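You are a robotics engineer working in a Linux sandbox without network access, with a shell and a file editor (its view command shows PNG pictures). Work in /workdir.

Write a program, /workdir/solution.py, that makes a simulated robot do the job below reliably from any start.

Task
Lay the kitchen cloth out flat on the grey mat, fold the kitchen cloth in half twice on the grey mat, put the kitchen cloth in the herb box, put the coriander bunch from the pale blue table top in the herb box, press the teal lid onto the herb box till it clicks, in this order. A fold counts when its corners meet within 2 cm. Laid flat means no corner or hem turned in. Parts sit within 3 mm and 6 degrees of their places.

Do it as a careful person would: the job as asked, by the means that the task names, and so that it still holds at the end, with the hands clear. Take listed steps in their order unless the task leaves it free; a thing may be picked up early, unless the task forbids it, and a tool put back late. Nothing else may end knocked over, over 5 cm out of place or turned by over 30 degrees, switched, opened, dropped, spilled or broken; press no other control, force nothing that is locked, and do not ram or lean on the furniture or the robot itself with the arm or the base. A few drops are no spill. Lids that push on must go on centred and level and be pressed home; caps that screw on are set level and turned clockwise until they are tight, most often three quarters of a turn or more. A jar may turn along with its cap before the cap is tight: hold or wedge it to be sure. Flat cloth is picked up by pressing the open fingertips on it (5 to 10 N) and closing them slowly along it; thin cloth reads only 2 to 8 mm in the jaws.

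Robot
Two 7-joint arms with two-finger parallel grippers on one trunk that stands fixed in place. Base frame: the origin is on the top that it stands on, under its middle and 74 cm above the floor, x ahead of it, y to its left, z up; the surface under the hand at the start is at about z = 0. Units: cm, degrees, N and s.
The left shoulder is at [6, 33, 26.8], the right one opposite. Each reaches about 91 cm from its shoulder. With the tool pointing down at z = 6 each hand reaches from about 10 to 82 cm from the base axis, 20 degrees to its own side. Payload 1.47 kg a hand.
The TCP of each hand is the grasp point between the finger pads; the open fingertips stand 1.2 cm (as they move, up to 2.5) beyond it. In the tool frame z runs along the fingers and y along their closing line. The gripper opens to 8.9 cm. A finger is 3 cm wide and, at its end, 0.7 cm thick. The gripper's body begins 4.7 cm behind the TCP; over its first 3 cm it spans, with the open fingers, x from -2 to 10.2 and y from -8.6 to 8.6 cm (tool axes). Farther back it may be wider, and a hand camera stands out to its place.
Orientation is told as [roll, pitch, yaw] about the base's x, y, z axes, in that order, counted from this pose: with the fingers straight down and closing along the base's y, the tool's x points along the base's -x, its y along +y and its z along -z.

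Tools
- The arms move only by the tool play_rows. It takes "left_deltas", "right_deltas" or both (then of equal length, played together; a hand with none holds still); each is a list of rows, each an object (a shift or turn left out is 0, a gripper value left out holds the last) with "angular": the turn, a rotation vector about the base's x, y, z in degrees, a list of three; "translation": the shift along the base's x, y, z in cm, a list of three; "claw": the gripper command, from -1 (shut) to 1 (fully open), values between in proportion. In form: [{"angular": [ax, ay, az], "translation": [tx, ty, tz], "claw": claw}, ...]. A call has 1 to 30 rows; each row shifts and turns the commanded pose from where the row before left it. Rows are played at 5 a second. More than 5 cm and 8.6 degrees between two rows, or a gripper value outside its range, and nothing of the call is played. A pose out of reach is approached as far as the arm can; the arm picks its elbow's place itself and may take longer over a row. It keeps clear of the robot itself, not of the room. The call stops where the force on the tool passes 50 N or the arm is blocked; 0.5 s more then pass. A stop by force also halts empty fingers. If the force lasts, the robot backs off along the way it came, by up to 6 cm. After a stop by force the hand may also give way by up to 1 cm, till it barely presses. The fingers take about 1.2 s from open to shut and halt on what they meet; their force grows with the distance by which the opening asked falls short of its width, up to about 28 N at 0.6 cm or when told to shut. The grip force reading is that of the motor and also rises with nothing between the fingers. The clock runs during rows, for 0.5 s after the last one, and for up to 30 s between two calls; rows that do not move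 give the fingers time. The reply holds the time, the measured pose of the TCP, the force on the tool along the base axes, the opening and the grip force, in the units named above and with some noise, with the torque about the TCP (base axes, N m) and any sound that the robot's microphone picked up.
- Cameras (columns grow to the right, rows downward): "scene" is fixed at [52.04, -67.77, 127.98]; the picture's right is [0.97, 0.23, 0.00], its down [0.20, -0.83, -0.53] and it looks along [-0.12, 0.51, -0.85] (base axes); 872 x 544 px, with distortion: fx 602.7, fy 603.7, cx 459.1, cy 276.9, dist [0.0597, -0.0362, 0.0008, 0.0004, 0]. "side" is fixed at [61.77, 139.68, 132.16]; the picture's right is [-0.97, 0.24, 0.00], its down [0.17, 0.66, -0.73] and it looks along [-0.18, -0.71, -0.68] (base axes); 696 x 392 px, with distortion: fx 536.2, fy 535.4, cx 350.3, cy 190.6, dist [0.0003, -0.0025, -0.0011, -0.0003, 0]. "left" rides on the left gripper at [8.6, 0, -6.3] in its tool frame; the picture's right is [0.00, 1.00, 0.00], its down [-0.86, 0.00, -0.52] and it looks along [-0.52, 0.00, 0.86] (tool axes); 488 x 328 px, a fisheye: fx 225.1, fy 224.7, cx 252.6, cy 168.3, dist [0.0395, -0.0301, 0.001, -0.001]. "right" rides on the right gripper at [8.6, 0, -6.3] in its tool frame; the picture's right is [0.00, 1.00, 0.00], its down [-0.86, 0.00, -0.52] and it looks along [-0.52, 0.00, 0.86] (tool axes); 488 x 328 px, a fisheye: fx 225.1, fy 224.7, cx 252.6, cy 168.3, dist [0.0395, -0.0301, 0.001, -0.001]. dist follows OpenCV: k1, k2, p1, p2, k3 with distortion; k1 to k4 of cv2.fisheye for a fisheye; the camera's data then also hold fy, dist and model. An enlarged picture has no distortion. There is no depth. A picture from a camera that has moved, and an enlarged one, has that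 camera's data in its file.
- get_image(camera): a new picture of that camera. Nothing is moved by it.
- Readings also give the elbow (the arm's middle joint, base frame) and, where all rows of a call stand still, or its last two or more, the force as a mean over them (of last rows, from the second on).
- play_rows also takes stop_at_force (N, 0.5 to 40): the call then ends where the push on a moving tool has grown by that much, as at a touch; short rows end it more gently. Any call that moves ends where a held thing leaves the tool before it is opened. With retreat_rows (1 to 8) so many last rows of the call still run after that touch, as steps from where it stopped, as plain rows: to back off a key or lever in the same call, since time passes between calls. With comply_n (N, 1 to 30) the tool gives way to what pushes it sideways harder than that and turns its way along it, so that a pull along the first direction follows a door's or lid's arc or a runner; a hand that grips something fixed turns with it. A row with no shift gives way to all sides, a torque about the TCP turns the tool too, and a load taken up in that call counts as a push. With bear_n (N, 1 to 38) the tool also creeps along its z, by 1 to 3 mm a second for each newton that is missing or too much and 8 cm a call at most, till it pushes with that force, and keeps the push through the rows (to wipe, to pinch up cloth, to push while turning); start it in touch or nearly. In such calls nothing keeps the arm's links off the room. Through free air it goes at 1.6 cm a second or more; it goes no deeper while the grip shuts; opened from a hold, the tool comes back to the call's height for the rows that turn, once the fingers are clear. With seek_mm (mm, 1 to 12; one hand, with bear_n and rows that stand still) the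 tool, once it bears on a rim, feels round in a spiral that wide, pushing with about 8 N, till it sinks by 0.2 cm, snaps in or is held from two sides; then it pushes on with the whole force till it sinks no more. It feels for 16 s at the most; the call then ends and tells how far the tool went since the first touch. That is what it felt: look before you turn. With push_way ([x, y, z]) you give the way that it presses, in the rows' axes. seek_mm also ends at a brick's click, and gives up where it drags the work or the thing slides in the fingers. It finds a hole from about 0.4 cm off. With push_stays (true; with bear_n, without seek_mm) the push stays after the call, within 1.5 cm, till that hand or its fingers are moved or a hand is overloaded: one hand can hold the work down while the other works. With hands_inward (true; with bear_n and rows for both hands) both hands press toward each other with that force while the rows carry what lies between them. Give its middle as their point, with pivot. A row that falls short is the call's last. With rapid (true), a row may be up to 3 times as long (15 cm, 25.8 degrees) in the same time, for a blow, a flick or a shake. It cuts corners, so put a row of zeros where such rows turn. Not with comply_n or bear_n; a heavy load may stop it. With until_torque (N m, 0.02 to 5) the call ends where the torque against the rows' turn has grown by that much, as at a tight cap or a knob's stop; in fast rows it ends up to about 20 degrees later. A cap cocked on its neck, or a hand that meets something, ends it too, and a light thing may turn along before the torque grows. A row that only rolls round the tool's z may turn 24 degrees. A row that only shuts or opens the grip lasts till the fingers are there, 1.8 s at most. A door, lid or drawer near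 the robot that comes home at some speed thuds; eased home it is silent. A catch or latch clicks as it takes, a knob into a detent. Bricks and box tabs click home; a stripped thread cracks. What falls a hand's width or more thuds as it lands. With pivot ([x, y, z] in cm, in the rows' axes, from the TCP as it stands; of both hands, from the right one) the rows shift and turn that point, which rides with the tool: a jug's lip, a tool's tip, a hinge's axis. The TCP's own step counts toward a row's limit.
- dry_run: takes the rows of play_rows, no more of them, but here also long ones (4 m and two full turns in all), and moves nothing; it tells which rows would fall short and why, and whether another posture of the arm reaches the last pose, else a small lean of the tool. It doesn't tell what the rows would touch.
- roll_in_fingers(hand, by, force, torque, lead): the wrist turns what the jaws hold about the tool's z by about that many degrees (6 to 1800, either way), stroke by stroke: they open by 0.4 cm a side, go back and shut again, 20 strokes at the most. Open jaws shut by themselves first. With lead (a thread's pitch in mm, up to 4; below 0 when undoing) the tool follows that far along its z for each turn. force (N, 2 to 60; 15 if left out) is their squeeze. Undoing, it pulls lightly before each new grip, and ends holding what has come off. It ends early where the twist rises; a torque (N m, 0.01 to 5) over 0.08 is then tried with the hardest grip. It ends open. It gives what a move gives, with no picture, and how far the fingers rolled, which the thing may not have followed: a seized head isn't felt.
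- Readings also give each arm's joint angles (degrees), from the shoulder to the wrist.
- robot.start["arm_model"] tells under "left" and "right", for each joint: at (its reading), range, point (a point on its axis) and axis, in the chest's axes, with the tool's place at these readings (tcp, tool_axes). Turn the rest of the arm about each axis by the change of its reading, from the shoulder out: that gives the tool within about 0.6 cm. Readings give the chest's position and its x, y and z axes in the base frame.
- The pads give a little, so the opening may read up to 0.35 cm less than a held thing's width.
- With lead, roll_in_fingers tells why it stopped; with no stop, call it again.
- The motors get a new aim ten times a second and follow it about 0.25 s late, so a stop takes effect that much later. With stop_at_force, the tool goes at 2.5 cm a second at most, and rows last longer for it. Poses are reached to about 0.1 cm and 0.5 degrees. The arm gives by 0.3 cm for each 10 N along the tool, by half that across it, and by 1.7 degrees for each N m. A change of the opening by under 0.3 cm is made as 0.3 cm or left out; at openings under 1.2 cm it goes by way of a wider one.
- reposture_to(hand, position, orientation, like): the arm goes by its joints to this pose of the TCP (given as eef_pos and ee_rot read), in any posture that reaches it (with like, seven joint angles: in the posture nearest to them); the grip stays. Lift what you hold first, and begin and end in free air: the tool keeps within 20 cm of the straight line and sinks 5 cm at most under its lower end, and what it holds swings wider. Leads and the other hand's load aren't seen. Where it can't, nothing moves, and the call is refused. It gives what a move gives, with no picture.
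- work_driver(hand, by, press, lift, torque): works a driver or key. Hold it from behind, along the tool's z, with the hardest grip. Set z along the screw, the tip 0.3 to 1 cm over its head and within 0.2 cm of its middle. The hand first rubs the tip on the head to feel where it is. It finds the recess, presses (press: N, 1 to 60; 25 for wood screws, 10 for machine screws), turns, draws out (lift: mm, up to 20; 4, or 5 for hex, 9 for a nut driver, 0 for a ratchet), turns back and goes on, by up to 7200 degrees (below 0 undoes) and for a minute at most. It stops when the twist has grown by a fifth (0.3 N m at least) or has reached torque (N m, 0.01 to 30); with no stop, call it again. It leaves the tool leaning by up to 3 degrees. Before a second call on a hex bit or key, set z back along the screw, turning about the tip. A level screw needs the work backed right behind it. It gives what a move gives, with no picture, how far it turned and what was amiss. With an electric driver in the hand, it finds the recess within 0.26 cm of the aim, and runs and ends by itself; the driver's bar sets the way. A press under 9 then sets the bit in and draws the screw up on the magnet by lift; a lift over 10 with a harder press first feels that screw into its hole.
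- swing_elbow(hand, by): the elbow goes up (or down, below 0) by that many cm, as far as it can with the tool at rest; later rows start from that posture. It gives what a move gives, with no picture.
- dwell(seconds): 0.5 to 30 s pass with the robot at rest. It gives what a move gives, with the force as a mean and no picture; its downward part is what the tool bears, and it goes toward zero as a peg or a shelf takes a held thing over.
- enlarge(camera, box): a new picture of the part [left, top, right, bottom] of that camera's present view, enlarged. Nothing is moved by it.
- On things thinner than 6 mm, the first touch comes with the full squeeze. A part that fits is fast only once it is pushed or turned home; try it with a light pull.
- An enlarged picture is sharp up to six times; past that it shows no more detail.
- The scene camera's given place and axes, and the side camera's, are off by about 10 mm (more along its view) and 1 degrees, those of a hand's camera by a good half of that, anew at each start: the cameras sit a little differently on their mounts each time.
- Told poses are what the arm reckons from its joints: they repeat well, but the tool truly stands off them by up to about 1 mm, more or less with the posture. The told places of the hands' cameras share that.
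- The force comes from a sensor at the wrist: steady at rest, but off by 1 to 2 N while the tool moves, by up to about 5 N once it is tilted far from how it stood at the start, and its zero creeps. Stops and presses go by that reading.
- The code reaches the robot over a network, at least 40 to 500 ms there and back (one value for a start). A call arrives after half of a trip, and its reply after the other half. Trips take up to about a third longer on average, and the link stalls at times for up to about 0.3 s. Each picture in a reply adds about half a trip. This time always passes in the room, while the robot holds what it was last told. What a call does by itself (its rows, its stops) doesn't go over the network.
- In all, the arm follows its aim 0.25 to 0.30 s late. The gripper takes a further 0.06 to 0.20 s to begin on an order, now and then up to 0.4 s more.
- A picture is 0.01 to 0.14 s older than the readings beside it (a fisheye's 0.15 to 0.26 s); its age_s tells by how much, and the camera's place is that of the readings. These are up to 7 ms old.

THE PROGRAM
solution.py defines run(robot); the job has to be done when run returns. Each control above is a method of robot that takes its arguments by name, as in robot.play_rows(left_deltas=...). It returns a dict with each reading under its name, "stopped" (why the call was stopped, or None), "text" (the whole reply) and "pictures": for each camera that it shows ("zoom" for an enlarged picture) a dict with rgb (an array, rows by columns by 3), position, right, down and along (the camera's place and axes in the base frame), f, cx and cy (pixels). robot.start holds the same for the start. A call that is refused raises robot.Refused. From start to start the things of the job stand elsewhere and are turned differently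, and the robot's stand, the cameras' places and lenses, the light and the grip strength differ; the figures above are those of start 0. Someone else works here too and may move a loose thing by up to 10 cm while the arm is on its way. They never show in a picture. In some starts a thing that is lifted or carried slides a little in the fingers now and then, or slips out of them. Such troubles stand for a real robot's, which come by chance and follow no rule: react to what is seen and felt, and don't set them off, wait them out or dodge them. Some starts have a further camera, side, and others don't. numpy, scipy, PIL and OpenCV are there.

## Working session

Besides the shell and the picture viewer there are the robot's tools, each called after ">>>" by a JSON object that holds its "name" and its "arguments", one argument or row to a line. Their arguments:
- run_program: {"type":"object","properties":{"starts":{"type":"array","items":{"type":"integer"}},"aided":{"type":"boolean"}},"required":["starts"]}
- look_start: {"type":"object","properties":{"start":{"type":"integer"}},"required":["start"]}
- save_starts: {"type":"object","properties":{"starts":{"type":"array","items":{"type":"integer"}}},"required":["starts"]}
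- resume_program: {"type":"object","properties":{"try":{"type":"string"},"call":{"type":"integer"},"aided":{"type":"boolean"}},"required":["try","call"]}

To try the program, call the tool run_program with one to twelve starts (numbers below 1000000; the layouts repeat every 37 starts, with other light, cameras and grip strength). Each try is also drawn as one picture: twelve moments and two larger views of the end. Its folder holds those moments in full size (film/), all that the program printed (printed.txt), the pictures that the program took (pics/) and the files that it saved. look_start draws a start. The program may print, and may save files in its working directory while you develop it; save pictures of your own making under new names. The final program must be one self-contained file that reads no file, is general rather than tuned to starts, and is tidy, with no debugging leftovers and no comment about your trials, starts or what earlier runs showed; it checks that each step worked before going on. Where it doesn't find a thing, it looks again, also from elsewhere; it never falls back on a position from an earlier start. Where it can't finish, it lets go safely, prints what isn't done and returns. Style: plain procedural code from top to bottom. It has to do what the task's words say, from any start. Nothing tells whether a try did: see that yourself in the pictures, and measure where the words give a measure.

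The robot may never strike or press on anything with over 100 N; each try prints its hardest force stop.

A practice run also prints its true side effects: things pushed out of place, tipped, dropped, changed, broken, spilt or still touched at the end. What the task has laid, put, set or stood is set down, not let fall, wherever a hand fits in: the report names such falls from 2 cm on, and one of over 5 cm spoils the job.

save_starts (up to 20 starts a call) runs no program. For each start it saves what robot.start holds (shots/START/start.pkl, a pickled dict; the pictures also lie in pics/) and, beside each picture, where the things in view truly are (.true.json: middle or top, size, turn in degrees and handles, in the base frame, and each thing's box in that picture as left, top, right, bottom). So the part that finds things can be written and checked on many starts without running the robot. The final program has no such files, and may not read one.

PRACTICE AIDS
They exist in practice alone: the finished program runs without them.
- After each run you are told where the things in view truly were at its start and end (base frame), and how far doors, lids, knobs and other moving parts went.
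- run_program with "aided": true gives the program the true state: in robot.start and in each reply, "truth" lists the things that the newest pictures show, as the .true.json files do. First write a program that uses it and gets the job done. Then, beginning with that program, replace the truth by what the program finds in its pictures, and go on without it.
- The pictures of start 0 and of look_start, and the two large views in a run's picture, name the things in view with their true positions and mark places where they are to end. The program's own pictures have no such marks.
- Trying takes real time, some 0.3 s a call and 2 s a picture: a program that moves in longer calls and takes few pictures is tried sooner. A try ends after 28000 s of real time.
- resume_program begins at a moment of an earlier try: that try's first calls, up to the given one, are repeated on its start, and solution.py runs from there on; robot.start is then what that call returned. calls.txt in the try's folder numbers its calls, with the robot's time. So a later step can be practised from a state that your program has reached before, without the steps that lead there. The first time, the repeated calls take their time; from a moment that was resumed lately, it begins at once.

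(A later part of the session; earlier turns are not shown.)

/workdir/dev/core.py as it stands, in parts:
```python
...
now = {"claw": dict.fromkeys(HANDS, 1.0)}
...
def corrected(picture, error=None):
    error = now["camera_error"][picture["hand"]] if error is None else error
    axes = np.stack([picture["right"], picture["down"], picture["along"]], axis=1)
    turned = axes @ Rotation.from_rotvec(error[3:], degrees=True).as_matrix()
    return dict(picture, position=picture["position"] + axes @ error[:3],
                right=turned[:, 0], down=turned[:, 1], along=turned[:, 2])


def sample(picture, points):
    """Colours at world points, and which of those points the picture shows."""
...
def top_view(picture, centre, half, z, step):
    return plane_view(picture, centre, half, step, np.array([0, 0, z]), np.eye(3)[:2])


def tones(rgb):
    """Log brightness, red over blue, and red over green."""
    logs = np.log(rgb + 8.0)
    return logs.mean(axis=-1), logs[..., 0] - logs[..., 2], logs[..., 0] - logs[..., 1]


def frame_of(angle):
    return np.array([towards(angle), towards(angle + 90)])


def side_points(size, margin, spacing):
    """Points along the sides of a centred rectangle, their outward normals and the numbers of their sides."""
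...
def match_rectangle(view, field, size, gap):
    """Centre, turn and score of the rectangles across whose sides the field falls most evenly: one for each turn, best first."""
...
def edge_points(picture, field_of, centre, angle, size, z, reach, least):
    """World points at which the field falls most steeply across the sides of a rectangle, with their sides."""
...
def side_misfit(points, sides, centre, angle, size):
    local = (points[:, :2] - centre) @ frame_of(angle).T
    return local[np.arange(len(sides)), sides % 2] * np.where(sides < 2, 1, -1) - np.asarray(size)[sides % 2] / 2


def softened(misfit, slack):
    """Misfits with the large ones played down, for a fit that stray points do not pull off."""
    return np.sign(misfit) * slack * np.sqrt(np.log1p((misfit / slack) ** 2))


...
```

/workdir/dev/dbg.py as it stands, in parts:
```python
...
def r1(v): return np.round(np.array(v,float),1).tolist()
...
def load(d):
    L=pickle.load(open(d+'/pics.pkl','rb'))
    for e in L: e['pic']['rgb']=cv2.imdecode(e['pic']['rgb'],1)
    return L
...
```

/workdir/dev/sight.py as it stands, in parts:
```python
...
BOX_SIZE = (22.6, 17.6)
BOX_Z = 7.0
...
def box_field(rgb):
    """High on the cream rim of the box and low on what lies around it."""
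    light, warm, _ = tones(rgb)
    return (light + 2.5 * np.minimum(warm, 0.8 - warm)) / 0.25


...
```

```bash
cd /workdir/dev; cat drive.py tb.py dbg.py e_fold.py pick.py show.py shapes.py build.py; ls /workdir | head -30; ls /workdir/tries 2>/dev/null | tail -5
```

```text
from dbg import *
import cloth,folds,things,traceback,sys
from things import *
S={'n':0,'shape':None,'line':[],'T':None}
def note(*a): t=' '.join(str(x) for x in a); S['line'].append(t); log('NOTE',t)
def tr(): return truth('kitchen cloth') if now['robot'].truth else None
def oc(): return np.array(tr()['own_corners'])
def save(extra=()):
    sh=S['shape']; T=S['T']
    im=draw(sh,extra,'%d.%d %s'%(start_no(),S['n'],T['lies_open'] if T else ''),T['own_corners'] if T else None)
    cv2.imwrite('shape%02d.png'%S['n'],cv2.resize(im,(520,520)))
def seen(r,*a,**k):
    S['n']+=1; S['shape']=r; S['T']=T=tr(); save(); b=r['box']
    log('SEEN',S['n'],'area %.0f'%r['area'],r1(b['size']),'gaps',r1(b['gaps']),'diag',r1(b['diagonals']),r1(b['centre']),'%.1f'%b['angle'],T and (T['lies_open'],T['top_z'],T['own_corners']))
    note('[%s]'%(T['lies_open'] if T else '%.0f'%(r['area']/8.05)))
def tipped(r,pictures,shifts,origin,axes):
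    if r is None: note('notip')
    elif tr():
        c=oc()-[shifts[-1],0,0]; d=np.linalg.norm(c-r[0],axis=1); i=d.argmin()
        note('e%.0f'%d[i]); log(r1(r[0]),r1(r[1]),c.tolist())
def taken(r,taker,*a): note('%s%.0f/%.2f'%(taker[0],r,width_of(taker)))
def install():
    hook(cloth,'put_cloth_down',None,lambda:note('TROUBLE(%s)'%str(sys.exc_info()[1])[:60])); hook(cloth,'pull_corners',None,lambda b,f:note('pull%d %.1f/%.1f g%.1f'%(f,*b['diagonals'],b['gaps'].max())))
    hook(cloth,'lay_cloth',None,lambda p,f=False:note('lay%s%+d c%.1f'%('FLIP'*int(f)+''.join(h[0] for h in p['grips']),np.sign(p['end'][0]-p['start'][0]),p['cost'])))
    hook(core,'survey',lambda r:pickle.dump({'err':now['camera_error'],'mat':now['mat']},open('/workdir/dev/cal/%d.pkl'%start_no(),'wb')))
    hook(folds,'need_hold',lambda r,h:log('HANG',r1(oc()-np.mean([pose_of(k)[:3] for k in h],0)),[width_of(k) for k in h]) if tr() else None); hook(cloth,'see_cloth',seen); hook(cloth,'lowest_tip',tipped); hook(cloth,'take_lowest',taken,lambda t,*a:tag('hang'+t[0]))
    hook(cloth,'stretch',lambda r,*a:log('gap%.1f'%r)); hook(cloth,'pinch',lambda r,g,*a:log('p',*[width_of(h) for h in g]))
    hook(cloth,'lay_triangle',lambda r,g:note('apex'+g[0],'none' if r is None else 'u%.2f y%.0f'%(r['upper'],r['at'][1]-now['mat']['centre'][1]-2)),lambda g:tag('tri'))
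def finish():
    print(' '.join(S['line']),'t',now['reading']['time_s'],'calls',now['robot'].n)
def variant():
    import fcntl
    with open('/tmp/variant.txt','a+') as f:
        fcntl.flock(f,fcntl.LOCK_EX); f.seek(0); n=len(f.read()); f.write('x')
    return n
def resume(robot):
    robot=begin(robot); install(); rest(.5)
    now['claw']={h:-1.0 if robot.start.get(h+'_width',9)<.8 else 1.0 for h in HANDS}
    t=pickle.load(open('/workdir/dev/mats.pkl','rb'))[start_no()%37]
    now['mat']={'centre':np.array(t),'angle':90,'size':np.array([39,35.])}
    f='/workdir/dev/cal/%d.pkl'%start_no()
    if os.path.exists(f): c=pickle.load(open(f,'rb')); now['mat']=c['mat']; now['camera_error']=c['err']
    return now['mat']['centre']

def diag(): c=oc()[:,:2]; return r1([np.linalg.norm(c[0]-c[2]),np.linalg.norm(c[1]-c[3])])
def peek(t,centre=None,half=22,cam='scene',z=10):
    tag(t); R=now['robot']; c=now['mat']['centre'] if centre is None else centre
    if cam not in S: S[cam]=R.start.get('pictures',{}).get(cam) or R.r.get_image(camera=cam)['pictures'][cam]
    p=S[cam]; u=project(p,[c[0],c[1],z]); d=half*p['f']/np.linalg.norm(p['position']-np.r_[c[:2],z]); h,w=p['rgb'].shape[:2]
    R.enlarge(camera=cam,box=[int(max(u[0]-d,0)),int(max(u[1]-d,0)),int(min(u[0]+d,w)),int(min(u[1]+d,h))])
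def spr():
    c=oc(); return 'spread %.1f %.1f'%(max(np.linalg.norm(a-b) for a in c for b in c),max(np.linalg.norm((a-b)[:2]) for a in c for b in c))
def pairs():
    c=oc(); return [r1(c[i]-c[j]) for i,j in min((((0,1),(3,2)),((0,3),(1,2))),key=lambda q:sum(np.linalg.norm(c[i]-c[j]) for i,j in q))]
import sys; sys.path.insert(0,'/workdir/dev')
from drive import *
def T(name):
    t=truth(name); return t and {'centre':np.array(t['centre'][:2]),'angle':t['yaw'],'z':t['centre'][2],'tilt':t.get('tilt')}
def err(name):
    def f(r,*a):
        t=T(name)
        log('FIND',name,r,t)
        if r is None: note(name.split()[-1]+':None')
        elif t and (np.linalg.norm(r['centre']-t['centre'])>.45 or t['tilt']>3): note(name.split()[-1],r1(r['centre']-t['centre']),'z',t['z'],'tilt',t['tilt'],r1(r.get('lean',0)))
    return f
def install2():
    hook(things,'find_box',err('herb box')); hook(things,'find_lid',err('herb box lid')); hook(things,'find_bunch',err('coriander bunch'))
    hook(things,'let_go_safely',None,lambda:note('TROUBLE(%s)'%str(sys.exc_info()[1])[:60]))
    hook(things,'take_lid',None,lambda h,l:(note('take'+h[0]),tag('lid'))); hook(things,'carry_bunch',None,lambda *a:(note('carry'),tag('bunch')))
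    hook(things,'press_lid',lambda r,*a:note('press',r)); hook(things,'lower',lambda r,h,*a:note('z%.1f'%pose_of(h)[2]))
def run(robot):
    robot=begin(robot); install(); install2(); LOG['cap']=200
    try:
        core.survey(); m=now['mat']['centre']
        b=things.scout(things.find_box,m+[10,-32],'box'); b=things.stow_bunch(b); note('IN'); things.close_box(b); look('right',b['centre']); note(T('herb box lid')['z'])
    except Cap: note('CAP')
    except Exception as e: note('EXC',repr(e)[:90]); log(traceback.format_exc())
    finish()
import time,pickle,os,numpy as np,cv2,core
from core import *
LOG={}
def log(*a):
    with open('log.txt','a') as f: print(*a,file=f)
def r1(v): return np.round(np.array(v,float),1).tolist()
class Cap(BaseException): pass
class Proxy:
    def __init__(s,robot):
        s.r=robot; s.start=robot.start; s.Refused=robot.Refused; s.n=0; s.last=robot.start; s.truth=robot.start.get('truth'); s.pics=[]; s.tag=''; s.t0=time.time()
    def __getattr__(s,name):
        def f(**k):
            if s.n>=LOG.get('cap',1e9): raise Cap()
            t=time.time(); r=getattr(s.r,name)(**k); s.n+=1
            if r.get('truth'): s.truth=r['truth']
            msg=f'{s.n} {name} w{time.time()-s.t0:.0f}'
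            if 'time_s' in r:
                s.last=r; msg+=f" t{r['time_s']} "+' '.join(f'{a}={b}' for a,b in k.items() if not a.endswith('deltas') and a not in('position','orientation','like'))
                for h in HANDS:
                    if h+'_deltas' in k or k.get('hand')==h:
                        msg+=f"\n     {h[0]} n{len(k.get(h+'_deltas',[]))} {r1(r[h+'_eef_pos'])} {np.round(r[h+'_ee_rot']).astype(int).tolist()} F{r1(r[h+'_wrist_force'])} w{r[h+'_width']} g{r[h+'_gripper_force']} q{np.round(r[h+'_joint angles']).astype(int).tolist()} e{r[h+'_elbow'][2]}"
                extra=[l for l in r['text'].split('\n') if not l.startswith(('time_s','left_','right_','chest','left joints','right joints','stopped in'))]
                if r['stopped']: msg+='\n     STOP '+r['stopped'][:150]
                if extra: msg+='\n     '+' | '.join(extra)[:300]
                c=truth('kitchen cloth',r.get('truth') or [])
                if c: msg+=f"\n     cloth {c['own_corners']} {c['lies_open']} top{c['top_z']}"
            for cam,p in r.get('pictures',{}).items():
                q=dict(p); q['rgb']=cv2.imencode('.png',p['rgb'])[1]
                s.pics.append(dict(n=s.n,tag=s.tag,camera=k.get('camera'),pic=q,truth=r.get('truth'),err=dict(now['camera_error']),reading={a:b for a,b in s.last.items() if a not in('pictures','text','truth')}))
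                pickle.dump(s.pics,open('pics.pkl','wb')); msg+=' '+k.get('camera','')+' '+s.tag
            log(msg); return r
        return f
def truth(name,lst=None,key='centre'):
    for t in (now['robot'].truth if lst is None else lst):
        if t['name']==name and key in t: return t
def begin(robot):
    now["lenses"]={h:(robot.start.get("pictures",{}).get(h) or robot.get_image(camera=h)["pictures"][h]) for h in HANDS}; now["camera_error"]={h:np.zeros(6) for h in HANDS}
    p=Proxy(robot); now.update(robot=p,reading=robot.start,model=robot.start.get('arm_model') or pickle.load(open('/workdir/shots/0/start.pkl','rb'))['arm_model']); return p
def start_no(): return int(os.getcwd().split('start')[-1].split('_')[0])
def tag(t): now['robot'].tag=t; log('==',t)
def load(d):
    L=pickle.load(open(d+'/pics.pkl','rb'))
    for e in L: e['pic']['rgb']=cv2.imdecode(e['pic']['rgb'],1)
    return L
def draw(shape,extra=(),name=None,corners=None,scale=1.0):
    v=shape['view']; im=np.ascontiguousarray(np.clip(v['rgb'],0,255).astype(np.uint8)[:,:,::-1]); im[~v['seen']]//=2
    k=scale*0.1/v['step']*0+scale*v['step']/0.1; im=cv2.resize(im,None,fx=k,fy=k); o=v['xy'][0,0]
    def px(p): q=((np.array(p[:2])-o)/v['step']+.5)*k; return int(q[1]),int(q[0])
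    cv2.polylines(im,[np.array([px(p) for p in shape['outline'][::3]])],True,(0,255,0),1)
    for t in shape['tips']:
        cv2.line(im,px(t['at']),px(t['at']+1.5*t['inward']),(0,0,0),2)
        cv2.putText(im,'%d/%d'%(t['clean']*100,t['angle']),px(t["at"]-2*t["inward"]-[-.5,3]),0,.62,(255,255,255),2,cv2.LINE_AA)
    for p in extra: cv2.drawMarker(im,px(p),(255,0,255),cv2.MARKER_CROSS,24,3)
    for p in corners if corners is not None else []: cv2.circle(im,px(p),7,(255,0,0),3)
    cv2.putText(im,'%s A%d %.1fx%.1f'%(name,shape['area'],*shape['size']),(3,24),0,0.8,(0,255,255),2,cv2.LINE_AA)
    return im
def sheet(ims,cols,out='/tmp/m.png',H=None):
    if H: ims=[cv2.resize(im,(int(im.shape[1]*H/im.shape[0]),H),interpolation=cv2.INTER_AREA) for im in ims]
    rows=[np.hstack(ims[i:i+cols]) for i in range(0,len(ims),cols)]
    W=max(r.shape[1] for r in rows)
    cv2.imwrite(out,np.vstack([np.pad(r,((0,0),(0,W-r.shape[1]),(0,0))) for r in rows]))

def hook(mod,name,after=None,before=None):
    f=getattr(mod,name)
    def g(*a,**k):
        if before: before(*a,**k)
        r=f(*a,**k)
        if after: after(r,*a,**k)
        return r
    import sys
    for m in list(sys.modules.values()):
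        if getattr(m,'__file__',None) and '/workdir/' in m.__file__ and getattr(m,name,None) is f: setattr(m,name,g)
import sys; sys.path.insert(0,'/workdir/dev')
from drive import *
def rel(): c=oc(); return ' '.join('%.1f,%.1f,%.1f'%tuple(p) for p in c-c.mean(0))
def fold(box,slope):
    turn=wrap(box['angle']-90,180); place=box['centre']
    start=now['mat']['centre']+[2,-16]
    cloth.pinch({'left':grip_pose('left',place,turn-180,FULL_WIDTH,360)},FULL_WIDTH); note('w',width_of('left'))
    move({'left':[tip_pose('left',place,17,turn-180),tip_pose('left',start,16,-180,slope[0][2])]},speed=10); rest(1)
    note('w',width_of('left'),'hang',rel(),'z%.1f'%oc()[:,2].mean())
    move({'left':[tip_pose('left',start+[0,run],z,-180,lean) for run,z,lean in slope[:2]]},speed=14); note('|',rel(),r1(oc().mean(0)[1:]-[start[1],0]))
    move({'left':[tip_pose('left',start+[0,run],z,-180,lean) for run,z,lean in slope[2:]]},speed=14); note('|',rel(),r1(oc().mean(0)[1:]-[start[1],0]))
    let_go(['left'],2.0)
V=[((1,13.3,30),(20,10.3,30),(28,4,35),(32,1.8,50)),((1,13.3,0),(18,10.3,0),(27,4,0),(31,1.3,0)),((1,13.3,45),(17,9.5,45),(26,4,50),(32,2,55))]
def run(robot):
    m=resume(robot); LOG['cap']=30; v=V[variant()%len(V)]
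    try:
        sh=cloth.see_cloth(m); fold(sh['box'],v); tag('h'); sh=cloth.see_cloth(m+[0,8],17); note(spr(),rel())
    except Cap: note('CAP')
    except Exception as e: note('EXC',repr(e)[:90]); log(traceback.format_exc())
    finish()
import sys; sys.path.insert(0,'/workdir/dev')
from dbg import *
# pick.py H cols run/start:n,n ...   (n = call number, or a NOTE prefix = the first such)
ims=[]
for a in sys.argv[3:]:
    rs,ns=a.split(':',1); r,s=rs.split('/'); d=f'/workdir/runs/{r}_start{s}'; want=[]
    for q in ns.split(','):
        if q.isdigit(): want.append(int(q)); continue
        n=0
        for l in open(d+'/log.txt'):
            if l[:1].isdigit(): n=int(l.split()[0])
            if l.startswith('NOTE '+q): want.append(n); break
    for e in load(d):
        if e['n'] in want:
            im=np.ascontiguousarray(e['pic']['rgb'][:,:,::-1]); k=int(sys.argv[1])/im.shape[0]; im=cv2.resize(im,None,fx=k,fy=k,interpolation=cv2.INTER_AREA if k<1 else cv2.INTER_CUBIC)
            cv2.putText(im,f"{s} {e['n']}",(3,14),0,.5,(0,255,255),1); ims.append(im)
sheet(ims,int(sys.argv[2]),H=int(sys.argv[1]))
import sys; sys.path.insert(0,'/workdir/dev')
from dbg import *
import glob
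# show.py runprefix tags(comma) cols height
pre,tags,cols,H=sys.argv[1],sys.argv[2].split(','),int(sys.argv[3]),int(sys.argv[4])
starts=sys.argv[5].split(',') if len(sys.argv)>5 else None
ims=[]
for d in sorted(sum([glob.glob(f'/workdir/runs/{q}_start*') for q in pre.split('+')],[]),key=lambda d:(int(d.split('start')[-1].split('_')[0]),d)):
    if starts and d.split('start')[-1] not in starts: continue
    if not os.path.exists(d+'/pics.pkl'): continue
    for e in load(d):
        if 'all' in tags or e['tag'] in tags:
            im=np.ascontiguousarray(e['pic']['rgb'][:,:,::-1]); s=H/im.shape[0]
            im=cv2.resize(im,None,fx=s,fy=s,interpolation=cv2.INTER_AREA if s<1 else cv2.INTER_CUBIC)[:H]
            c=truth('kitchen cloth',e['truth'] or [])
            if c:
                for k,p in enumerate(project(e['pic'],c['own_corners'])*s):
                    if np.abs(p).max()<5000: cv2.circle(im,(int(p[0]),int(p[1])),4,(255,0,0),1)
            cv2.putText(im,f"{d.split('start')[-1]} {e['tag']} {e['n']}",(3,14),0,0.45,(0,255,255),1,cv2.LINE_AA); ims.append(im)
rows=[np.hstack(ims[i:i+cols]) for i in range(0,len(ims),cols)]
W=max(r.shape[1] for r in rows)
cv2.imwrite('/tmp/m.png',np.vstack([np.pad(r,((0,0),(0,W-r.shape[1]),(0,0))) for r in rows]))
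import sys,glob,cv2,numpy as np
# shapes.py run H [starts] [slice]
pre,H=sys.argv[1],int(sys.argv[2]); st=sys.argv[3].split(',') if len(sys.argv)>3 and sys.argv[3] else None
sl=eval('slice(%s)'%sys.argv[4]) if len(sys.argv)>4 else slice(0,7)
rows=[]
for d in sorted(sum([glob.glob(f'/workdir/runs/{q}_start*') for q in pre.split('+')],[]),key=lambda d:int(d.split('start')[-1])):
    if st and d.split('start')[-1] not in st: continue
    ims=[cv2.resize(cv2.imread(f),(H,H),interpolation=cv2.INTER_AREA) for f in sorted(glob.glob(d+'/shape*.png'))[sl]]
    if ims: rows.append(np.hstack(ims))
W=max(r.shape[1] for r in rows)
rows=[np.pad(r,((0,0),(0,W-r.shape[1]),(0,0))) for r in rows]
k=max(1,1900//W); rows+=[rows[0]*0]*(-len(rows)%k)
cv2.imwrite('/tmp/m.png',np.vstack([np.hstack(rows[i:i+k]) for i in range(0,len(rows),k)]))
import re,sys
HEAD='''"""Lay a kitchen cloth flat, fold it twice, put it and the coriander in the herb box, and press the lid on.

Lengths are in cm and angles in degrees. A pose is (x, y, z, yaw, lean toward x, lean toward y).
"""
import itertools
import re

import cv2
import numpy as np
from scipy import ndimage, optimize
from scipy.spatial.transform import Rotation

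'''
parts=[]
for f in ('core','cloth','folds','sight','things','main'):
    s=open(f'/workdir/dev/{f}.py').read()
    s='\n'.join(l for l in s.split('\n') if not re.match(r'(import|from) ',l)).strip('\n')
    parts.append(s)
open(sys.argv[1] if len(sys.argv)>1 else '/workdir/solution.py','w').write(HEAD+'\n\n\n'.join(parts)+'\n')
dev
pics
runs
shots
solution.py
start0
```

```bash
cd /workdir; grep -n "FIND herb box\|box:None" runs/134_start1/log.txt | head -20 | cut -c1-220; grep -n "get_image" runs/134_start1/log.txt | tail -14; python3 - <<'E'
import re
L=open('/workdir/runs/134_start1/log.txt').read().split('\n')
print([l for l in L if l.startswith('NOTE')][-30:])
E
```

```text
456:FIND herb box None {'centre': array([ 51.4, -23.4]), 'angle': -171.0, 'z': 3.5, 'tilt': 0}
457:NOTE box:None
463:FIND herb box None {'centre': array([ 51.4, -23.4]), 'angle': -171.0, 'z': 3.5, 'tilt': 0}
464:NOTE box:None
470:FIND herb box None {'centre': array([ 51.4, -23.4]), 'angle': -171.0, 'z': 3.5, 'tilt': 0}
471:NOTE box:None
477:FIND herb box None {'centre': array([ 51.4, -23.4]), 'angle': -171.0, 'z': 3.5, 'tilt': 0}
478:NOTE box:None
484:FIND herb box None {'centre': array([ 51.4, -23.4]), 'angle': -171.0, 'z': 3.5, 'tilt': 0}
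485:NOTE box:None
491:FIND herb box None {'centre': array([ 51.4, -23.4]), 'angle': -171.0, 'z': 3.5, 'tilt': 0}
492:NOTE box:None
498:FIND herb box None {'centre': array([ 51.4, -23.4]), 'angle': -171.0, 'z': 3.5, 'tilt': 0}
499:NOTE box:None
602:183 get_image w772 left hangl
608:186 get_image w781 left hangl
642:196 get_image w833 right hangr
648:199 get_image w843 right hangr
654:202 get_image w852 right hangr
684:211 get_image w886 right hangr
690:214 get_image w895 right hangr
696:217 get_image w904 right hangr
730:227 get_image w947 left hangl
736:230 get_image w955 left hangl
742:233 get_image w964 left hangl
790:247 get_image w1034 left hangl
796:250 get_image w1043 left hangl
802:253 get_image w1051 left hangl
['NOTE FLAT@112 [41.2, 40.7]', 'NOTE [0.51]', 'NOTE STRIP@123 [[-0.1, -0.4, 0.1], [0.1, -0.6, 0.1]] [32.6, 12.8] [33.1, 13.4]', 'NOTE [0.27]', 'NOTE Q@134 spread 2.5 2.5 [17.0, 13.0] [17.5, 13.9]', 'NOTE box:None', 'NOTE box:None', 'NOTE box:None', 'NOTE box:None', 'NOTE box:None', 'NOTE box:None', 'NOTE box:None', 'NOTE TROUBLE(the box is not to be seen)', 'NOTE [0.27]', 'NOTE e3', 'NOTE r32/0.23', 'NOTE e1', 'NOTE l32/0.23', 'NOTE e1', 'NOTE r31/0.00', 'NOTE e1', 'NOTE r32/0.16', 'NOTE e2', 'NOTE l36/0.20', 'NOTE apexl u0.98 y-1', 'NOTE e1', 'NOTE l37/0.23', 'NOTE apexr u0.98 y-2', 'NOTE layr-1 c0.2', 'NOTE CAP']
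```

```bash
cd /workdir; python3 - <<'E'
import re,glob
# elbow heights by call in batch 134
for d in sorted(glob.glob('/workdir/runs/134_start*')):
    L=open(d+'/log.txt').read().split('\n'); n=0; out=[]
    for l in L:
        if l[:1].isdigit(): n=l.split()[0]; nm=l.split()[1] if len(l.split())>1 else ''
        m=re.match(r'\s+([lr]) n\d+ (\[.*?\]) (\[.*?\]) .* q(\[.*?\]) e([\d.]+)',l)
        if m and float(m[5])<40: out.append('%s%s:%.0f'%(m[1],n,float(m[5])))
    print(d.split('/')[-1],' '.join(out)[:600])
E
```

```text
134_start0 
134_start1 
134_start11 l116:37 l117:38 l118:37 l119:37 l159:37 l160:37 l161:37 r192:38 r193:38 r194:36
134_start15 r55:38 r76:39 r77:39 r81:39 r82:38 r83:37 r84:37 l97:40 r99:40 r100:39 r101:38 r102:38 l103:32 l104:32 l105:32 l106:37 r106:38 l107:37 r107:38 l108:36 r108:38 l109:36 r109:38 l110:39 l111:39 l112:37 r114:40 r115:38 r116:38 r117:38 l119:37 l121:31 l122:30 l123:30 l124:30 l125:36 l127:33 r127:36 l128:33 r128:36 l129:35 r129:38 l130:37 l138:25 l139:25 l140:27 l155:38 l162:36 l165:39 l190:35 l191:35 l193:22 r208:39 r236:40 r237:38 r238:38 r239:38 r250:39 r251:38 r252:38 r253:38 r258:39 r259:39 r260:38 r264:38 r265:38
134_start2 l125:40 l131:34 l132:35 l133:35 l140:40 l148:38 r156:39 r157:39 r158:36 l240:38 l246:36 l247:37 l248:36 l249:36
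134_start22 r56:38 r125:39 r162:38 r185:39 r186:37 r187:37 r188:37 r200:39 r201:38 r202:38 r203:38 r222:38 r223:38 r224:38 r225:38 r237:39 r238:38 r239:38 r240:38 r250:40 r251:38 r252:38 r253:38 r256:37 r257:37 r258:38 r259:38
134_start28 r91:39 r92:39 l185:38 r252:31 r253:31
134_start29 l190:38 l194:39 l214:39 l226:35 l227:35 l228:35 l229:39 l230:40
134_start4 r138:40
134_start6 r200:26 r201:26 r202:27 r214:29 r226:26 r227:26
134_start7 l85:36 l86:36 l87:36 l121:35 l122:36 l123:36 r145:40 r146:40 r147:37 l253:38 l256:40
134_start9 r97:40 r98:40 r99:37 l258:33 r265:25
```

```bash
cd /workdir; sed -n 448,470p runs/134_start1/log.txt | cut -c1-200; python3 dev/pick.py 330 4 134/1:136,138,140,142,144,146,148
```

```text
NOTE [0.27]
NOTE Q@134 spread 2.5 2.5 [17.0, 13.0] [17.5, 13.9]
CORNERS [[-1.1, 0.1, 0.5], [1.3, -0.4, 0.2], [0.6, -0.4, -0.4], [-0.7, 0.7, -0.3]]
135 play_rows w607 t303.7 
     l n6 [36.0, 44.0, 33.0] [0, 0, 180] F[-0.5, 0.3, 0.0] w8.89 g0.0 q[-18, -31, -1, 129, -1, 82, -20] e54.59
     r n6 [39.7, -24.0, 29.7] [0, 15, 180] F[0.0, 0.2, -0.3] w8.89 g0.0 q[15, -38, 2, 143, -4, 61, 18] e53.18
     cloth [[38.7, 8.6, 1.3], [41.1, 8.1, 1.0], [40.4, 8.1, 0.4], [39.1, 9.2, 0.5]] 0.27 top3.7
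136 get_image w608 right tri
FIND herb box None {'centre': array([ 51.4, -23.4]), 'angle': -171.0, 'z': 3.5, 'tilt': 0}
NOTE box:None
137 play_rows w610 t305.6 
     l n1 [36.0, 43.9, 33.0] [0, 0, -180] F[-0.6, 0.2, 0.1] w8.89 g0.1 q[-18, -31, -1, 129, -1, 82, -19] e54.59
     r n1 [39.8, -24.1, 29.6] [0, 15, -180] F[-0.1, 0.2, -0.3] w8.89 g0.1 q[15, -38, 2, 143, -3, 60, 17] e53.2
     cloth [[38.7, 8.6, 1.3], [41.1, 8.1, 1.0], [40.4, 8.1, 0.4], [39.1, 9.2, 0.5]] 0.27 top3.7
138 get_image w611 right tri
FIND herb box None {'centre': array([ 51.4, -23.4]), 'angle': -171.0, 'z': 3.5, 'tilt': 0}
NOTE box:None
139 play_rows w613 t308.0 
     l n2 [44.7, 42.9, 29.8] [0, 15, -180] F[-1.3, 0.3, 0.0] w8.89 g0.1 q[-16, -27, -1, 135, 5, 57, -18] e55.29
     r n2 [36.0, -28.2, 33.0] [0, 0, 180] F[-0.3, 0.0, -0.2] w8.89 g0.1 q[14, -34, -3, 131, -2, 84, 11] e54.01
     cloth [[38.7, 8.6, 1.3], [41.1, 8.1, 1.0], [40.4, 8.1, 0.4], [39.1, 9.2, 0.5]] 0.27 top3.7
140 get_image w615 left tri
FIND herb box None {'centre': array([ 51.4, -23.4]), 'angle': -171.0, 'z': 3.5, 'tilt': 0}
```

View /tmp/m.png

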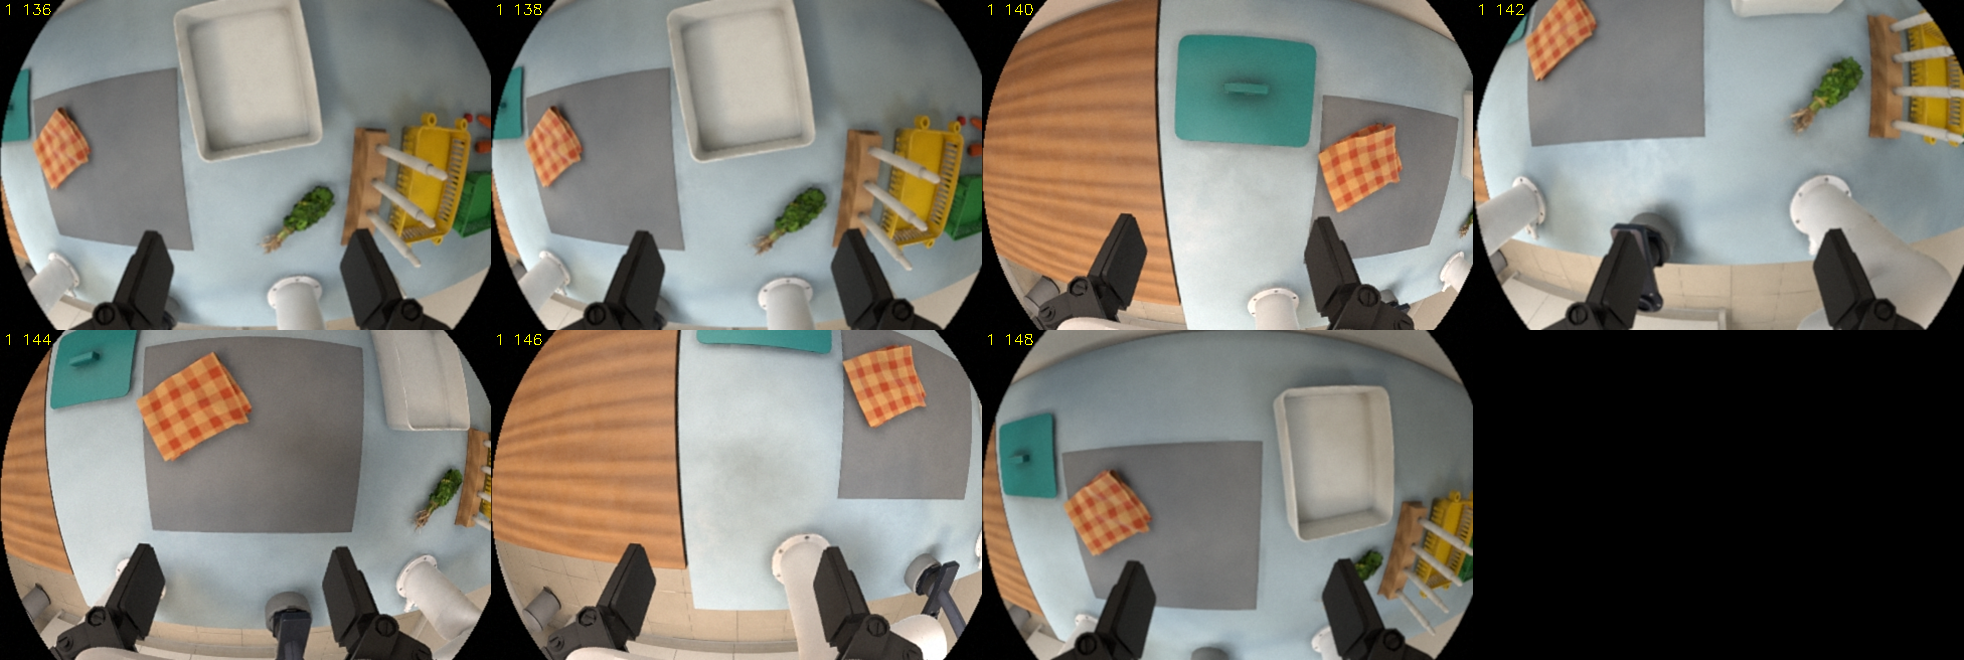

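```bash
cd /workdir/dev; cat > /tmp/fb.py <<'E'
import sys; sys.path.insert(0,'/workdir/dev')
from dbg import *
from sight import *
for e in load('/workdir/runs/134_start1'):
    if e['n'] in (136,148):
        now['camera_error']=e['err']; p=corrected(dict(e['pic'],hand=e['camera']))
        g=np.array([46.4,-24]) if e['n']==136 else np.array([54.4,-7])
        view = top_view(p, g, 26, BOX_Z, 0.4)
        matches = match_rectangle(view, cv2.GaussianBlur(box_field(view["rgb"]), (0, 0), 0.6), BOX_SIZE, 0.5)
        print(e['n'],[(r1(c),a,round(s,2)) for c,a,s in matches[:5]])
        for c,a,_ in matches[:2]+[(np.array([51.4,-23.4]),9,0)]:
            values, size = np.r_[c, a, 1.0], np.array(BOX_SIZE)
            def misfit(values): return np.r_[softened(side_misfit(points, sides, values[:2], values[2], values[3] * size), 0.1), 5 * (values[3] - 1)]
            for reach in (1.0, 0.6):
                points, sides = edge_points(p, box_field, values[:2], values[2], values[3] * size, BOX_Z, reach, 0.25)
                values = optimize.least_squares(misfit, values, x_scale="jac").x
            support = np.bincount(sides[np.abs(misfit(values)[:-1]) < 0.12], minlength=4)
            points, normals, _ = side_points(size, 1.5, 0.5)
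            rings = [np.c_[values[:2] + (points + out * normals) @ frame_of(values[2]), np.full(len(points), BOX_Z)] for out in (-0.6, 1.2)]
            inner, outer = (tones(sample(p, ring[None])[0])[1] for ring in rings)
            print('  ',values.round(2),support,np.percentile(inner, 15) - np.percentile(outer, 25))
E
python3 /tmp/fb.py
```

```text
136 [([51.2, -23.2], 12.0, 0.49), ([51.2, -23.2], 9.0, 0.49), ([50.8, -23.2], 6.0, 0.41), ([51.6, -22.8], 15.0, 0.38), ([50.4, -22.8], 3.0, 0.32)]
   [ 51.42 -23.38   9.3    1.01] [ 2 36 26 36] 0.16974767
   [ 51.43 -23.38   9.28   1.01] [ 2 36 26 36] 0.17001593
   [ 51.43 -23.38   9.27   1.01] [ 2 36 26 36] 0.17031252
148 [([51.6, -23.0], 9.0, 0.62), ([51.2, -23.0], 12.0, 0.56), ([51.6, -22.6], 6.0, 0.55), ([51.6, -22.6], 3.0, 0.48), ([51.2, -23.0], 15.0, 0.37)]
   [ 50.55 -23.02   9.32   1.08] [28 35  1 39] 0.05591941
   [ 50.55 -23.02   9.35   1.08] [28 34  1 39] 0.056745816
   [ 51.1  -23.32   9.34   1.03] [27 14  1 37] 0.15303394
```

```bash
cd /workdir; grep -n "^25[89] \|^26[0-5] " -A3 runs/134_start9/log.txt | grep -v cloth | cut -c1-220; echo; grep -n "^19[0-9] \|^20[0-3] " -A3 runs/134_start6/log.txt | grep -v "cloth \[" | cut -c1-200
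```

```text
817:258 play_rows w1112 t552.6 
818-     l n12 [29.8, 17.9, 29.7] [0, 15, -180] F[-0.1, -0.2, 0.4] w8.88 g0.0 q[138, 85, -141, 144, 48, 98, -17] e33.29
819-     r n12 [36.0, -18.0, 33.0] [0, 0, 180] F[-0.1, -0.2, 0.1] w8.88 g0.0 q[66, -33, -29, 126, -16, 84, 43] e53.8
821:259 enlarge w1113 left hangr
822-SEEN 9 area 155 [17.1, 10.7] gaps [0.1, 4.6, 1.0, 3.0] diag [18.0, 22.0] [35.7, 21.0] 144.8 (0.18, 5.9, [[29.3, 21.9, 0.4], [30.4, 22.4, 0.4], [35.2, 17.5, 1.2], [35.1, 17.0, 1.7]])
823-NOTE [0.18]
824:260 play_rows w1115 t555.5 
825-     l n8 [41.5, 18.8, 5.9] [0, 0, 143] F[0.0, -0.4, 0.4] w5.02 g0.1 q[110, 56, -89, 141, 67, 64, -62] e43.29
827:261 play_rows w1117 t556.8 
828-     l n3 [41.7, 18.8, 2.7] [0, 0, 144] F[-2.0, -0.4, 8.1] w5.08 g2.1 q[106, 56, -82, 140, 72, 60, -64] e42.7
830:262 play_rows w1119 t557.8 bear_n=10
831-     l n2 [41.7, 18.8, 2.6] [1, 0, 144] F[-3.0, -1.3, 10.4] w5.12 g2.9 q[105, 56, -82, 140, 72, 60, -64] e42.7
833:263 play_rows w1128 t562.3 bear_n=10
834-     l n7 [41.7, 18.7, 3.0] [0, 0, 144] F[-1.9, -1.9, 10.5] w0.49 g23.7 q[106, 56, -82, 140, 71, 60, -63] e42.7
836-HANG [[-12.0, 2.8, -2.6], [-11.0, 3.4, -2.6], [-5.1, -0.4, -1.7], [-4.3, -0.8, -1.4]] [0.49]
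--
838:264 play_rows w1133 t564.7 
839-     l n9 [39.3, 20.6, 41.6] [0, 0, 144] F[0.1, -0.2, 0.1] w0.43 g23.7 q[117, 45, -133, 104, 33, 107, -51] e49.91
841-== hangr
842:265 play_rows w1143 t570.2 
843-     l n24 [28.0, 24.0, 50.0] [0, 40, 90] F[-0.2, -0.8, -1.1] w0.43 g23.8 q[134, 42, -170, 112, 48, 127, -107] e52.21
844-     r n24 [40.4, -2.3, 28.9] [15, 88, -60] F[-0.3, 2.4, 1.0] w8.88 g0.1 q[112, -95, -87, 140, -13, 34, -77] e24.71
845-     the right forearm leant on something, up to 17 N

571:190 dwell w906 t410.2 seconds=3.5
573:191 get_image w907 right hangr
574:192 play_rows w910 t412.0 
575-     l n5 [35.0, 24.0, 50.0] [0, 40, 90] F[0.1, -0.1, -0.3] w0.27 g9.2 q[7, -31, -14, 109, 34, 102, -88] e54.49
577:193 dwell w914 t414.6 seconds=2.0
579:194 get_image w916 right hangr
580:195 play_rows w919 t416.6 
581-     l n6 [42.0, 24.1, 50.0] [0, 40, 90] F[0.2, -0.3, -0.5] w0.27 g8.7 q[9, -18, -16, 99, 36, 101, -90] e56.22
583:196 dwell w923 t419.2 seconds=2.0
585:197 get_image w924 right hangr
586-NOTE e4
587-[29.5, 31.6, 10.7] [-0.0, -0.0, 1.0] [[33.9, 18.7, 27.5], [35.3, 21.4, 51.6], [41.1, 20.9, 23.2], [31.0, 28.2, 12.4]]
588:198 play_rows w933 t424.3 
589-     l n16 [42.0, 24.1, 57.0] [0, 40, 90] F[0.4, 0.1, -0.4] w0.27 g8.4 q[10, -11, -19, 81, 39, 112, -84] e56.5
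590-     r n16 [40.1, 18.1, 19.9] [-6, 88, -81] F[-1.7, 2.5, 2.6] w8.87 g0.0 q[165, -49, -118, 115, 82, 43, -148] e44.2
592:199 dwell w936 t426.4 seconds=1.5
594:200 play_rows w943 t429.8 
595-     r n7 [36.8, 30.0, 20.2] [21, 88, -54] F[-1.4, 1.0, 2.1] w8.87 g0.0 q[174, -91, -94, 107, 17, 4, -110] e26.01
596-     STOP stopped in row 7 (right hand): the arm was blocked (forearm on something outside); the commanded pose is now the measured one
597-     the right forearm leant on something, up to 39 N | hardest press of base, trunk or arm so far: 33 N | stops so far: 1
--
600:201 play_rows w944 t430.6 
601-     r n1 [36.9, 30.0, 20.3] [22, 88, -53] F[-1.2, 1.4, 2.2] w8.87 g0.1 q[174, -91, -94, 107, 17, 4, -110] e26.01
602-     the right forearm leant on something, up to 7 N | hardest press of base, trunk or arm so far: 33 N | stops so far: 1
604:202 play_rows w946 t431.8 
605-     r n2 [39.0, 22.2, 20.5] [20, 88, -54] F[-1.4, 1.9, 2.2] w8.87 g0.2 q[160, -89, -95, 118, 16, 8, -109] e26.68
606-     the right forearm leant on something, up to 9 N | hardest press of base, trunk or arm so far: 33 N | stops so far: 1
608:203 play_rows w956 t437.2 
609-     r n24 [36.1, -17.9, 32.9] [0, 0, -180] F[-0.7, 0.0, 0.3] w8.87 g0.0 q[58, -31, -24, 126, -12, 83, 39] e54.39
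610-     hardest press of base, trunk or arm so far: 33 N | stops so far: 1
```

```bash
cd /workdir; python3 - <<'E'
import re,glob,pickle
m=pickle.load(open('shots/0/start.pkl','rb'))['arm_model']
print(m['right']['range'])
for d in sorted(glob.glob('/workdir/runs/134_start*')):
    L=open(d+'/log.txt').read().split('\n'); last={}; out=[]
    for l in L:
        if l[:1].isdigit(): n=l.split()[0]; nm=l.split()[1] if len(l.split())>1 else ''
        k=re.match(r'\s+([lr]) n\d+ (\[.*?\]) (\[.*?\]) .* q(\[.*?\]) e([\d.]+)',l)
        if k:
            rot=eval(k[3]); lev=abs(rot[1])>80
            if k[1]=='r' and lev and len(out)<7: out.append('  %s %s %s%s e%.0f'%(n,nm[:5],k[2].replace(' ',''),k[4].replace(' ',''),float(k[5]))+(' <- %s'%last.get('r') if not last.get('lev') else ''))
            if k[1]=='r': last['r']=k[4].replace(' ','')+'e%.0f'%float(k[5]); last['lev']=lev
    print(d.split('/')[-1]); print('\n'.join(out))
E
```

```text
[[-175.0, 175.0], [-116.0, 118.0], [-175.0, 175.0], [-3.0, 181.0], [-175.0, 175.0], [-95.0, 178.0], [-175.0, 175.0]]
134_start0
  24 play_ [40.5,-12.2,28.8][36,6,-44,133,74,106,-141] e56 <- [10,-34,0,131,0,83,10]e54
  33 play_ [40.6,-3.0,25.3][42,12,-35,133,86,99,-143] e55
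  35 play_ [37.3,9.4,24.8][54,13,-28,132,102,86,-143] e54
  36 play_ [37.3,9.5,24.8][55,13,-28,132,102,86,-143] e54
134_start1
  24 play_ [40.5,-12.4,28.8][39,7,-48,133,75,107,-142] e55 <- [12,-34,-2,131,-1,84,11]e54
  33 play_ [41.3,-0.4,25.0][49,15,-40,131,91,99,-143] e54
  35 play_ [37.9,12.2,24.6][58,16,-29,128,105,85,-141] e54
  36 play_ [37.9,12.2,24.7][58,16,-29,128,105,85,-141] e54
  162 play_ [40.3,-12.3,28.7][44,7,-52,133,75,108,-141] e56 <- [14,-34,-3,131,-2,83,12]e54
  171 play_ [42.0,-3.0,24.4][51,18,-46,130,90,104,-144] e54
  173 play_ [38.6,9.6,24.1][63,18,-38,130,104,90,-142] e54
134_start11
  24 play_ [40.4,-2.3,28.8][18,5,-9,133,85,93,-138] e56 <- [-1,-31,21,127,11,82,16]e55
  33 play_ [40.8,11.7,25.4][28,17,1,123,99,80,-140] e53
  35 play_ [37.4,24.2,24.8][37,25,8,112,109,66,-141] e51
  36 play_ [37.4,24.2,24.8][37,25,8,112,109,66,-141] e51
  227 play_ [40.6,-2.3,28.7][6,5,3,133,84,92,-138] e55 <- [-14,-33,30,126,16,84,10]e54
  236 play_ [39.4,8.7,24.8][15,14,11,129,96,80,-143] e54
  238 play_ [36.1,21.3,24.4][26,22,19,118,107,65,-144] e52
134_start15
  24 play_ [40.5,9.8,28.7][4,12,24,125,94,76,-137] e55 <- [-16,-29,42,120,19,83,20]e54
  33 play_ [40.7,24.8,25.3][19,32,29,104,99,58,-139] e49
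  35 play_ [37.4,37.2,24.8][34,46,30,84,100,45,-137] e44
  36 play_ [37.4,37.2,24.8][34,46,30,84,101,45,-137] e44
  162 play_ [40.4,9.7,28.9][23,10,3,126,97,80,-137] e55 <- [8,-22,24,120,9,80,29]e56
  171 play_ [41.4,17.0,25.0][28,22,7,116,102,74,-140] e52
  173 play_ [38.1,29.6,24.6][38,33,13,100,108,60,-139] e48
134_start2
  24 play_ [40.3,-2.1,28.7][19,5,-10,134,85,93,-138] e56 <- [-1,-30,21,126,10,83,16]e55
  33 play_ [40.8,12.0,25.3][28,17,0,123,99,80,-140] e53
  35 play_ [37.5,24.5,24.8][38,26,8,111,109,66,-141] e51
  36 play_ [37.4,24.5,24.8][38,26,8,111,109,66,-141] e51
  56 play_ [40.4,-2.1,28.7][35,5,-26,133,86,94,-138] e56 <- [26,-31,1,110,31,84,-61]e55
  65 play_ [40.1,1.9,25.2][37,12,-23,132,91,92,-142] e54
  67 play_ [36.7,14.4,24.7][46,15,-12,127,106,79,-143] e54
134_start22
  25 play_ [40.4,9.7,28.8][4,12,23,126,95,77,-138] e55 <- [4,7,23,127,91,75,-127]e55
  34 play_ [39.5,16.4,24.9][11,22,26,120,99,68,-142] e52
  36 play_ [36.2,28.9,24.5][24,33,30,104,105,53,-143] e49
  37 play_ [36.2,28.9,24.5][24,33,30,104,105,53,-143] e49
  79 play_ [40.4,9.7,28.8][25,11,1,126,97,80,-137] e55 <- [20,-23,16,106,35,76,-56]e56
  88 play_ [39.8,14.5,25.1][29,18,4,122,102,76,-141] e53
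  90 play_ [36.6,27.1,24.7][38,28,11,108,110,63,-141] e50
134_start28
  24 play_ [40.5,7.8,28.9][10,10,15,127,94,80,-137] e55 <- [-8,-26,36,120,15,82,23]e55
  33 play_ [41.6,23.3,24.9][23,31,21,106,101,63,-139] e50
  35 play_ [38.2,36.0,24.5][36,44,24,85,103,50,-137] e45
  36 play_ [38.2,36.0,24.5][36,44,24,86,103,50,-137] e45
  101 play_ [40.4,7.8,28.8][47,10,-24,128,98,86,-137] e55 <- [33,-20,3,120,1,79,36]e56
  110 play_ [39.5,18.2,24.8][54,22,-20,118,109,80,-139] e52
  112 play_ [36.1,30.7,24.4][61,32,-12,102,118,68,-137] e49
134_start29
  24 play_ [40.4,-14.3,28.8][93,-28,-96,134,56,82,-131] e52 <- [14,-36,-17,131,-10,84,2]e53
  33 play_ [39.8,-2.5,25.1][117,-33,-102,136,67,65,-138] e51
  35 play_ [36.5,9.9,24.7][140,-38,-102,133,82,48,-145] e49
  36 play_ [36.5,9.9,24.7][139,-38,-102,133,82,47,-145] e49
  56 play_ [40.4,-14.2,28.7][91,-58,-88,138,34,62,-114] e42 <- [55,-42,-25,112,12,88,-55]e52
  57 swing [40.4,-14.2,28.7][101,-15,-107,134,64,93,-137] e55
  66 play_ [39.9,-11.1,25.1][109,-22,-109,136,63,83,-139] e53
134_start4
  24 play_ [40.5,-12.3,28.9][36,6,-43,133,74,106,-141] e56 <- [9,-34,0,131,0,83,10]e54
  33 play_ [41.8,3.4,24.7][48,17,-33,128,95,95,-142] e54
  35 play_ [38.6,15.9,24.4][56,20,-23,122,108,82,-141] e53
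  36 play_ [38.5,15.9,24.3][56,20,-23,122,108,82,-141] e53
134_start6
  24 play_ [40.5,-2.2,28.7][18,5,-9,133,85,93,-138] e56 <- [-2,-31,21,126,11,82,16]e54
  33 play_ [40.1,8.8,25.2][26,14,0,127,97,82,-142] e54
  35 play_ [36.7,21.4,24.7][35,22,8,117,108,69,-142] e52
  36 play_ [36.7,21.4,24.7][35,22,8,117,108,69,-142] e52
  56 play_ [40.4,-2.1,28.8][30,5,-21,133,86,94,-138] e56 <- [25,-24,8,101,32,83,-56]e56
  65 play_ [40.4,7.6,25.2][36,14,-13,128,97,86,-142] e54
  67 play_ [37.1,20.1,24.8][47,20,-7,119,110,73,-141] e52
134_start7
  24 play_ [40.2,-2.8,28.6][20,3,-11,133,82,91,-133] e56 <- [1,-30,20,126,10,82,17]e55
  25 play_ [40.4,-2.2,28.5][20,5,-11,133,85,93,-139] e55
  34 play_ [40.6,14.8,25.3][31,19,1,120,102,77,-140] e53
  36 play_ [37.2,27.4,24.8][40,29,8,106,110,64,-140] e50
  37 play_ [37.2,27.4,24.8][40,29,8,106,110,64,-140] e50
  180 play_ [40.6,-2.2,28.7][25,5,-17,133,85,94,-138] e56 <- [6,-29,15,127,8,82,18]e55
  189 play_ [41.6,-0.4,24.9][26,13,-15,130,88,93,-142] e54
134_start9
  24 play_ [40.6,-2.4,28.7][17,5,-8,133,84,93,-138] e55 <- [-2,-31,21,127,11,82,15]e54
  33 play_ [41.0,9.0,25.2][25,16,0,125,97,82,-141] e54
  35 play_ [37.7,21.6,24.7][35,23,8,115,107,69,-141] e52
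  36 play_ [37.6,21.6,24.8][35,23,8,115,107,69,-141] e52
  132 play_ [40.4,-2.2,28.7][26,5,-17,133,85,94,-138] e56 <- [6,-29,15,126,8,82,19]e55
  141 play_ [41.6,11.3,24.9][34,18,-7,122,99,82,-140] e53
  143 play_ [38.3,23.9,24.5][44,26,-1,111,110,70,-140] e51
```

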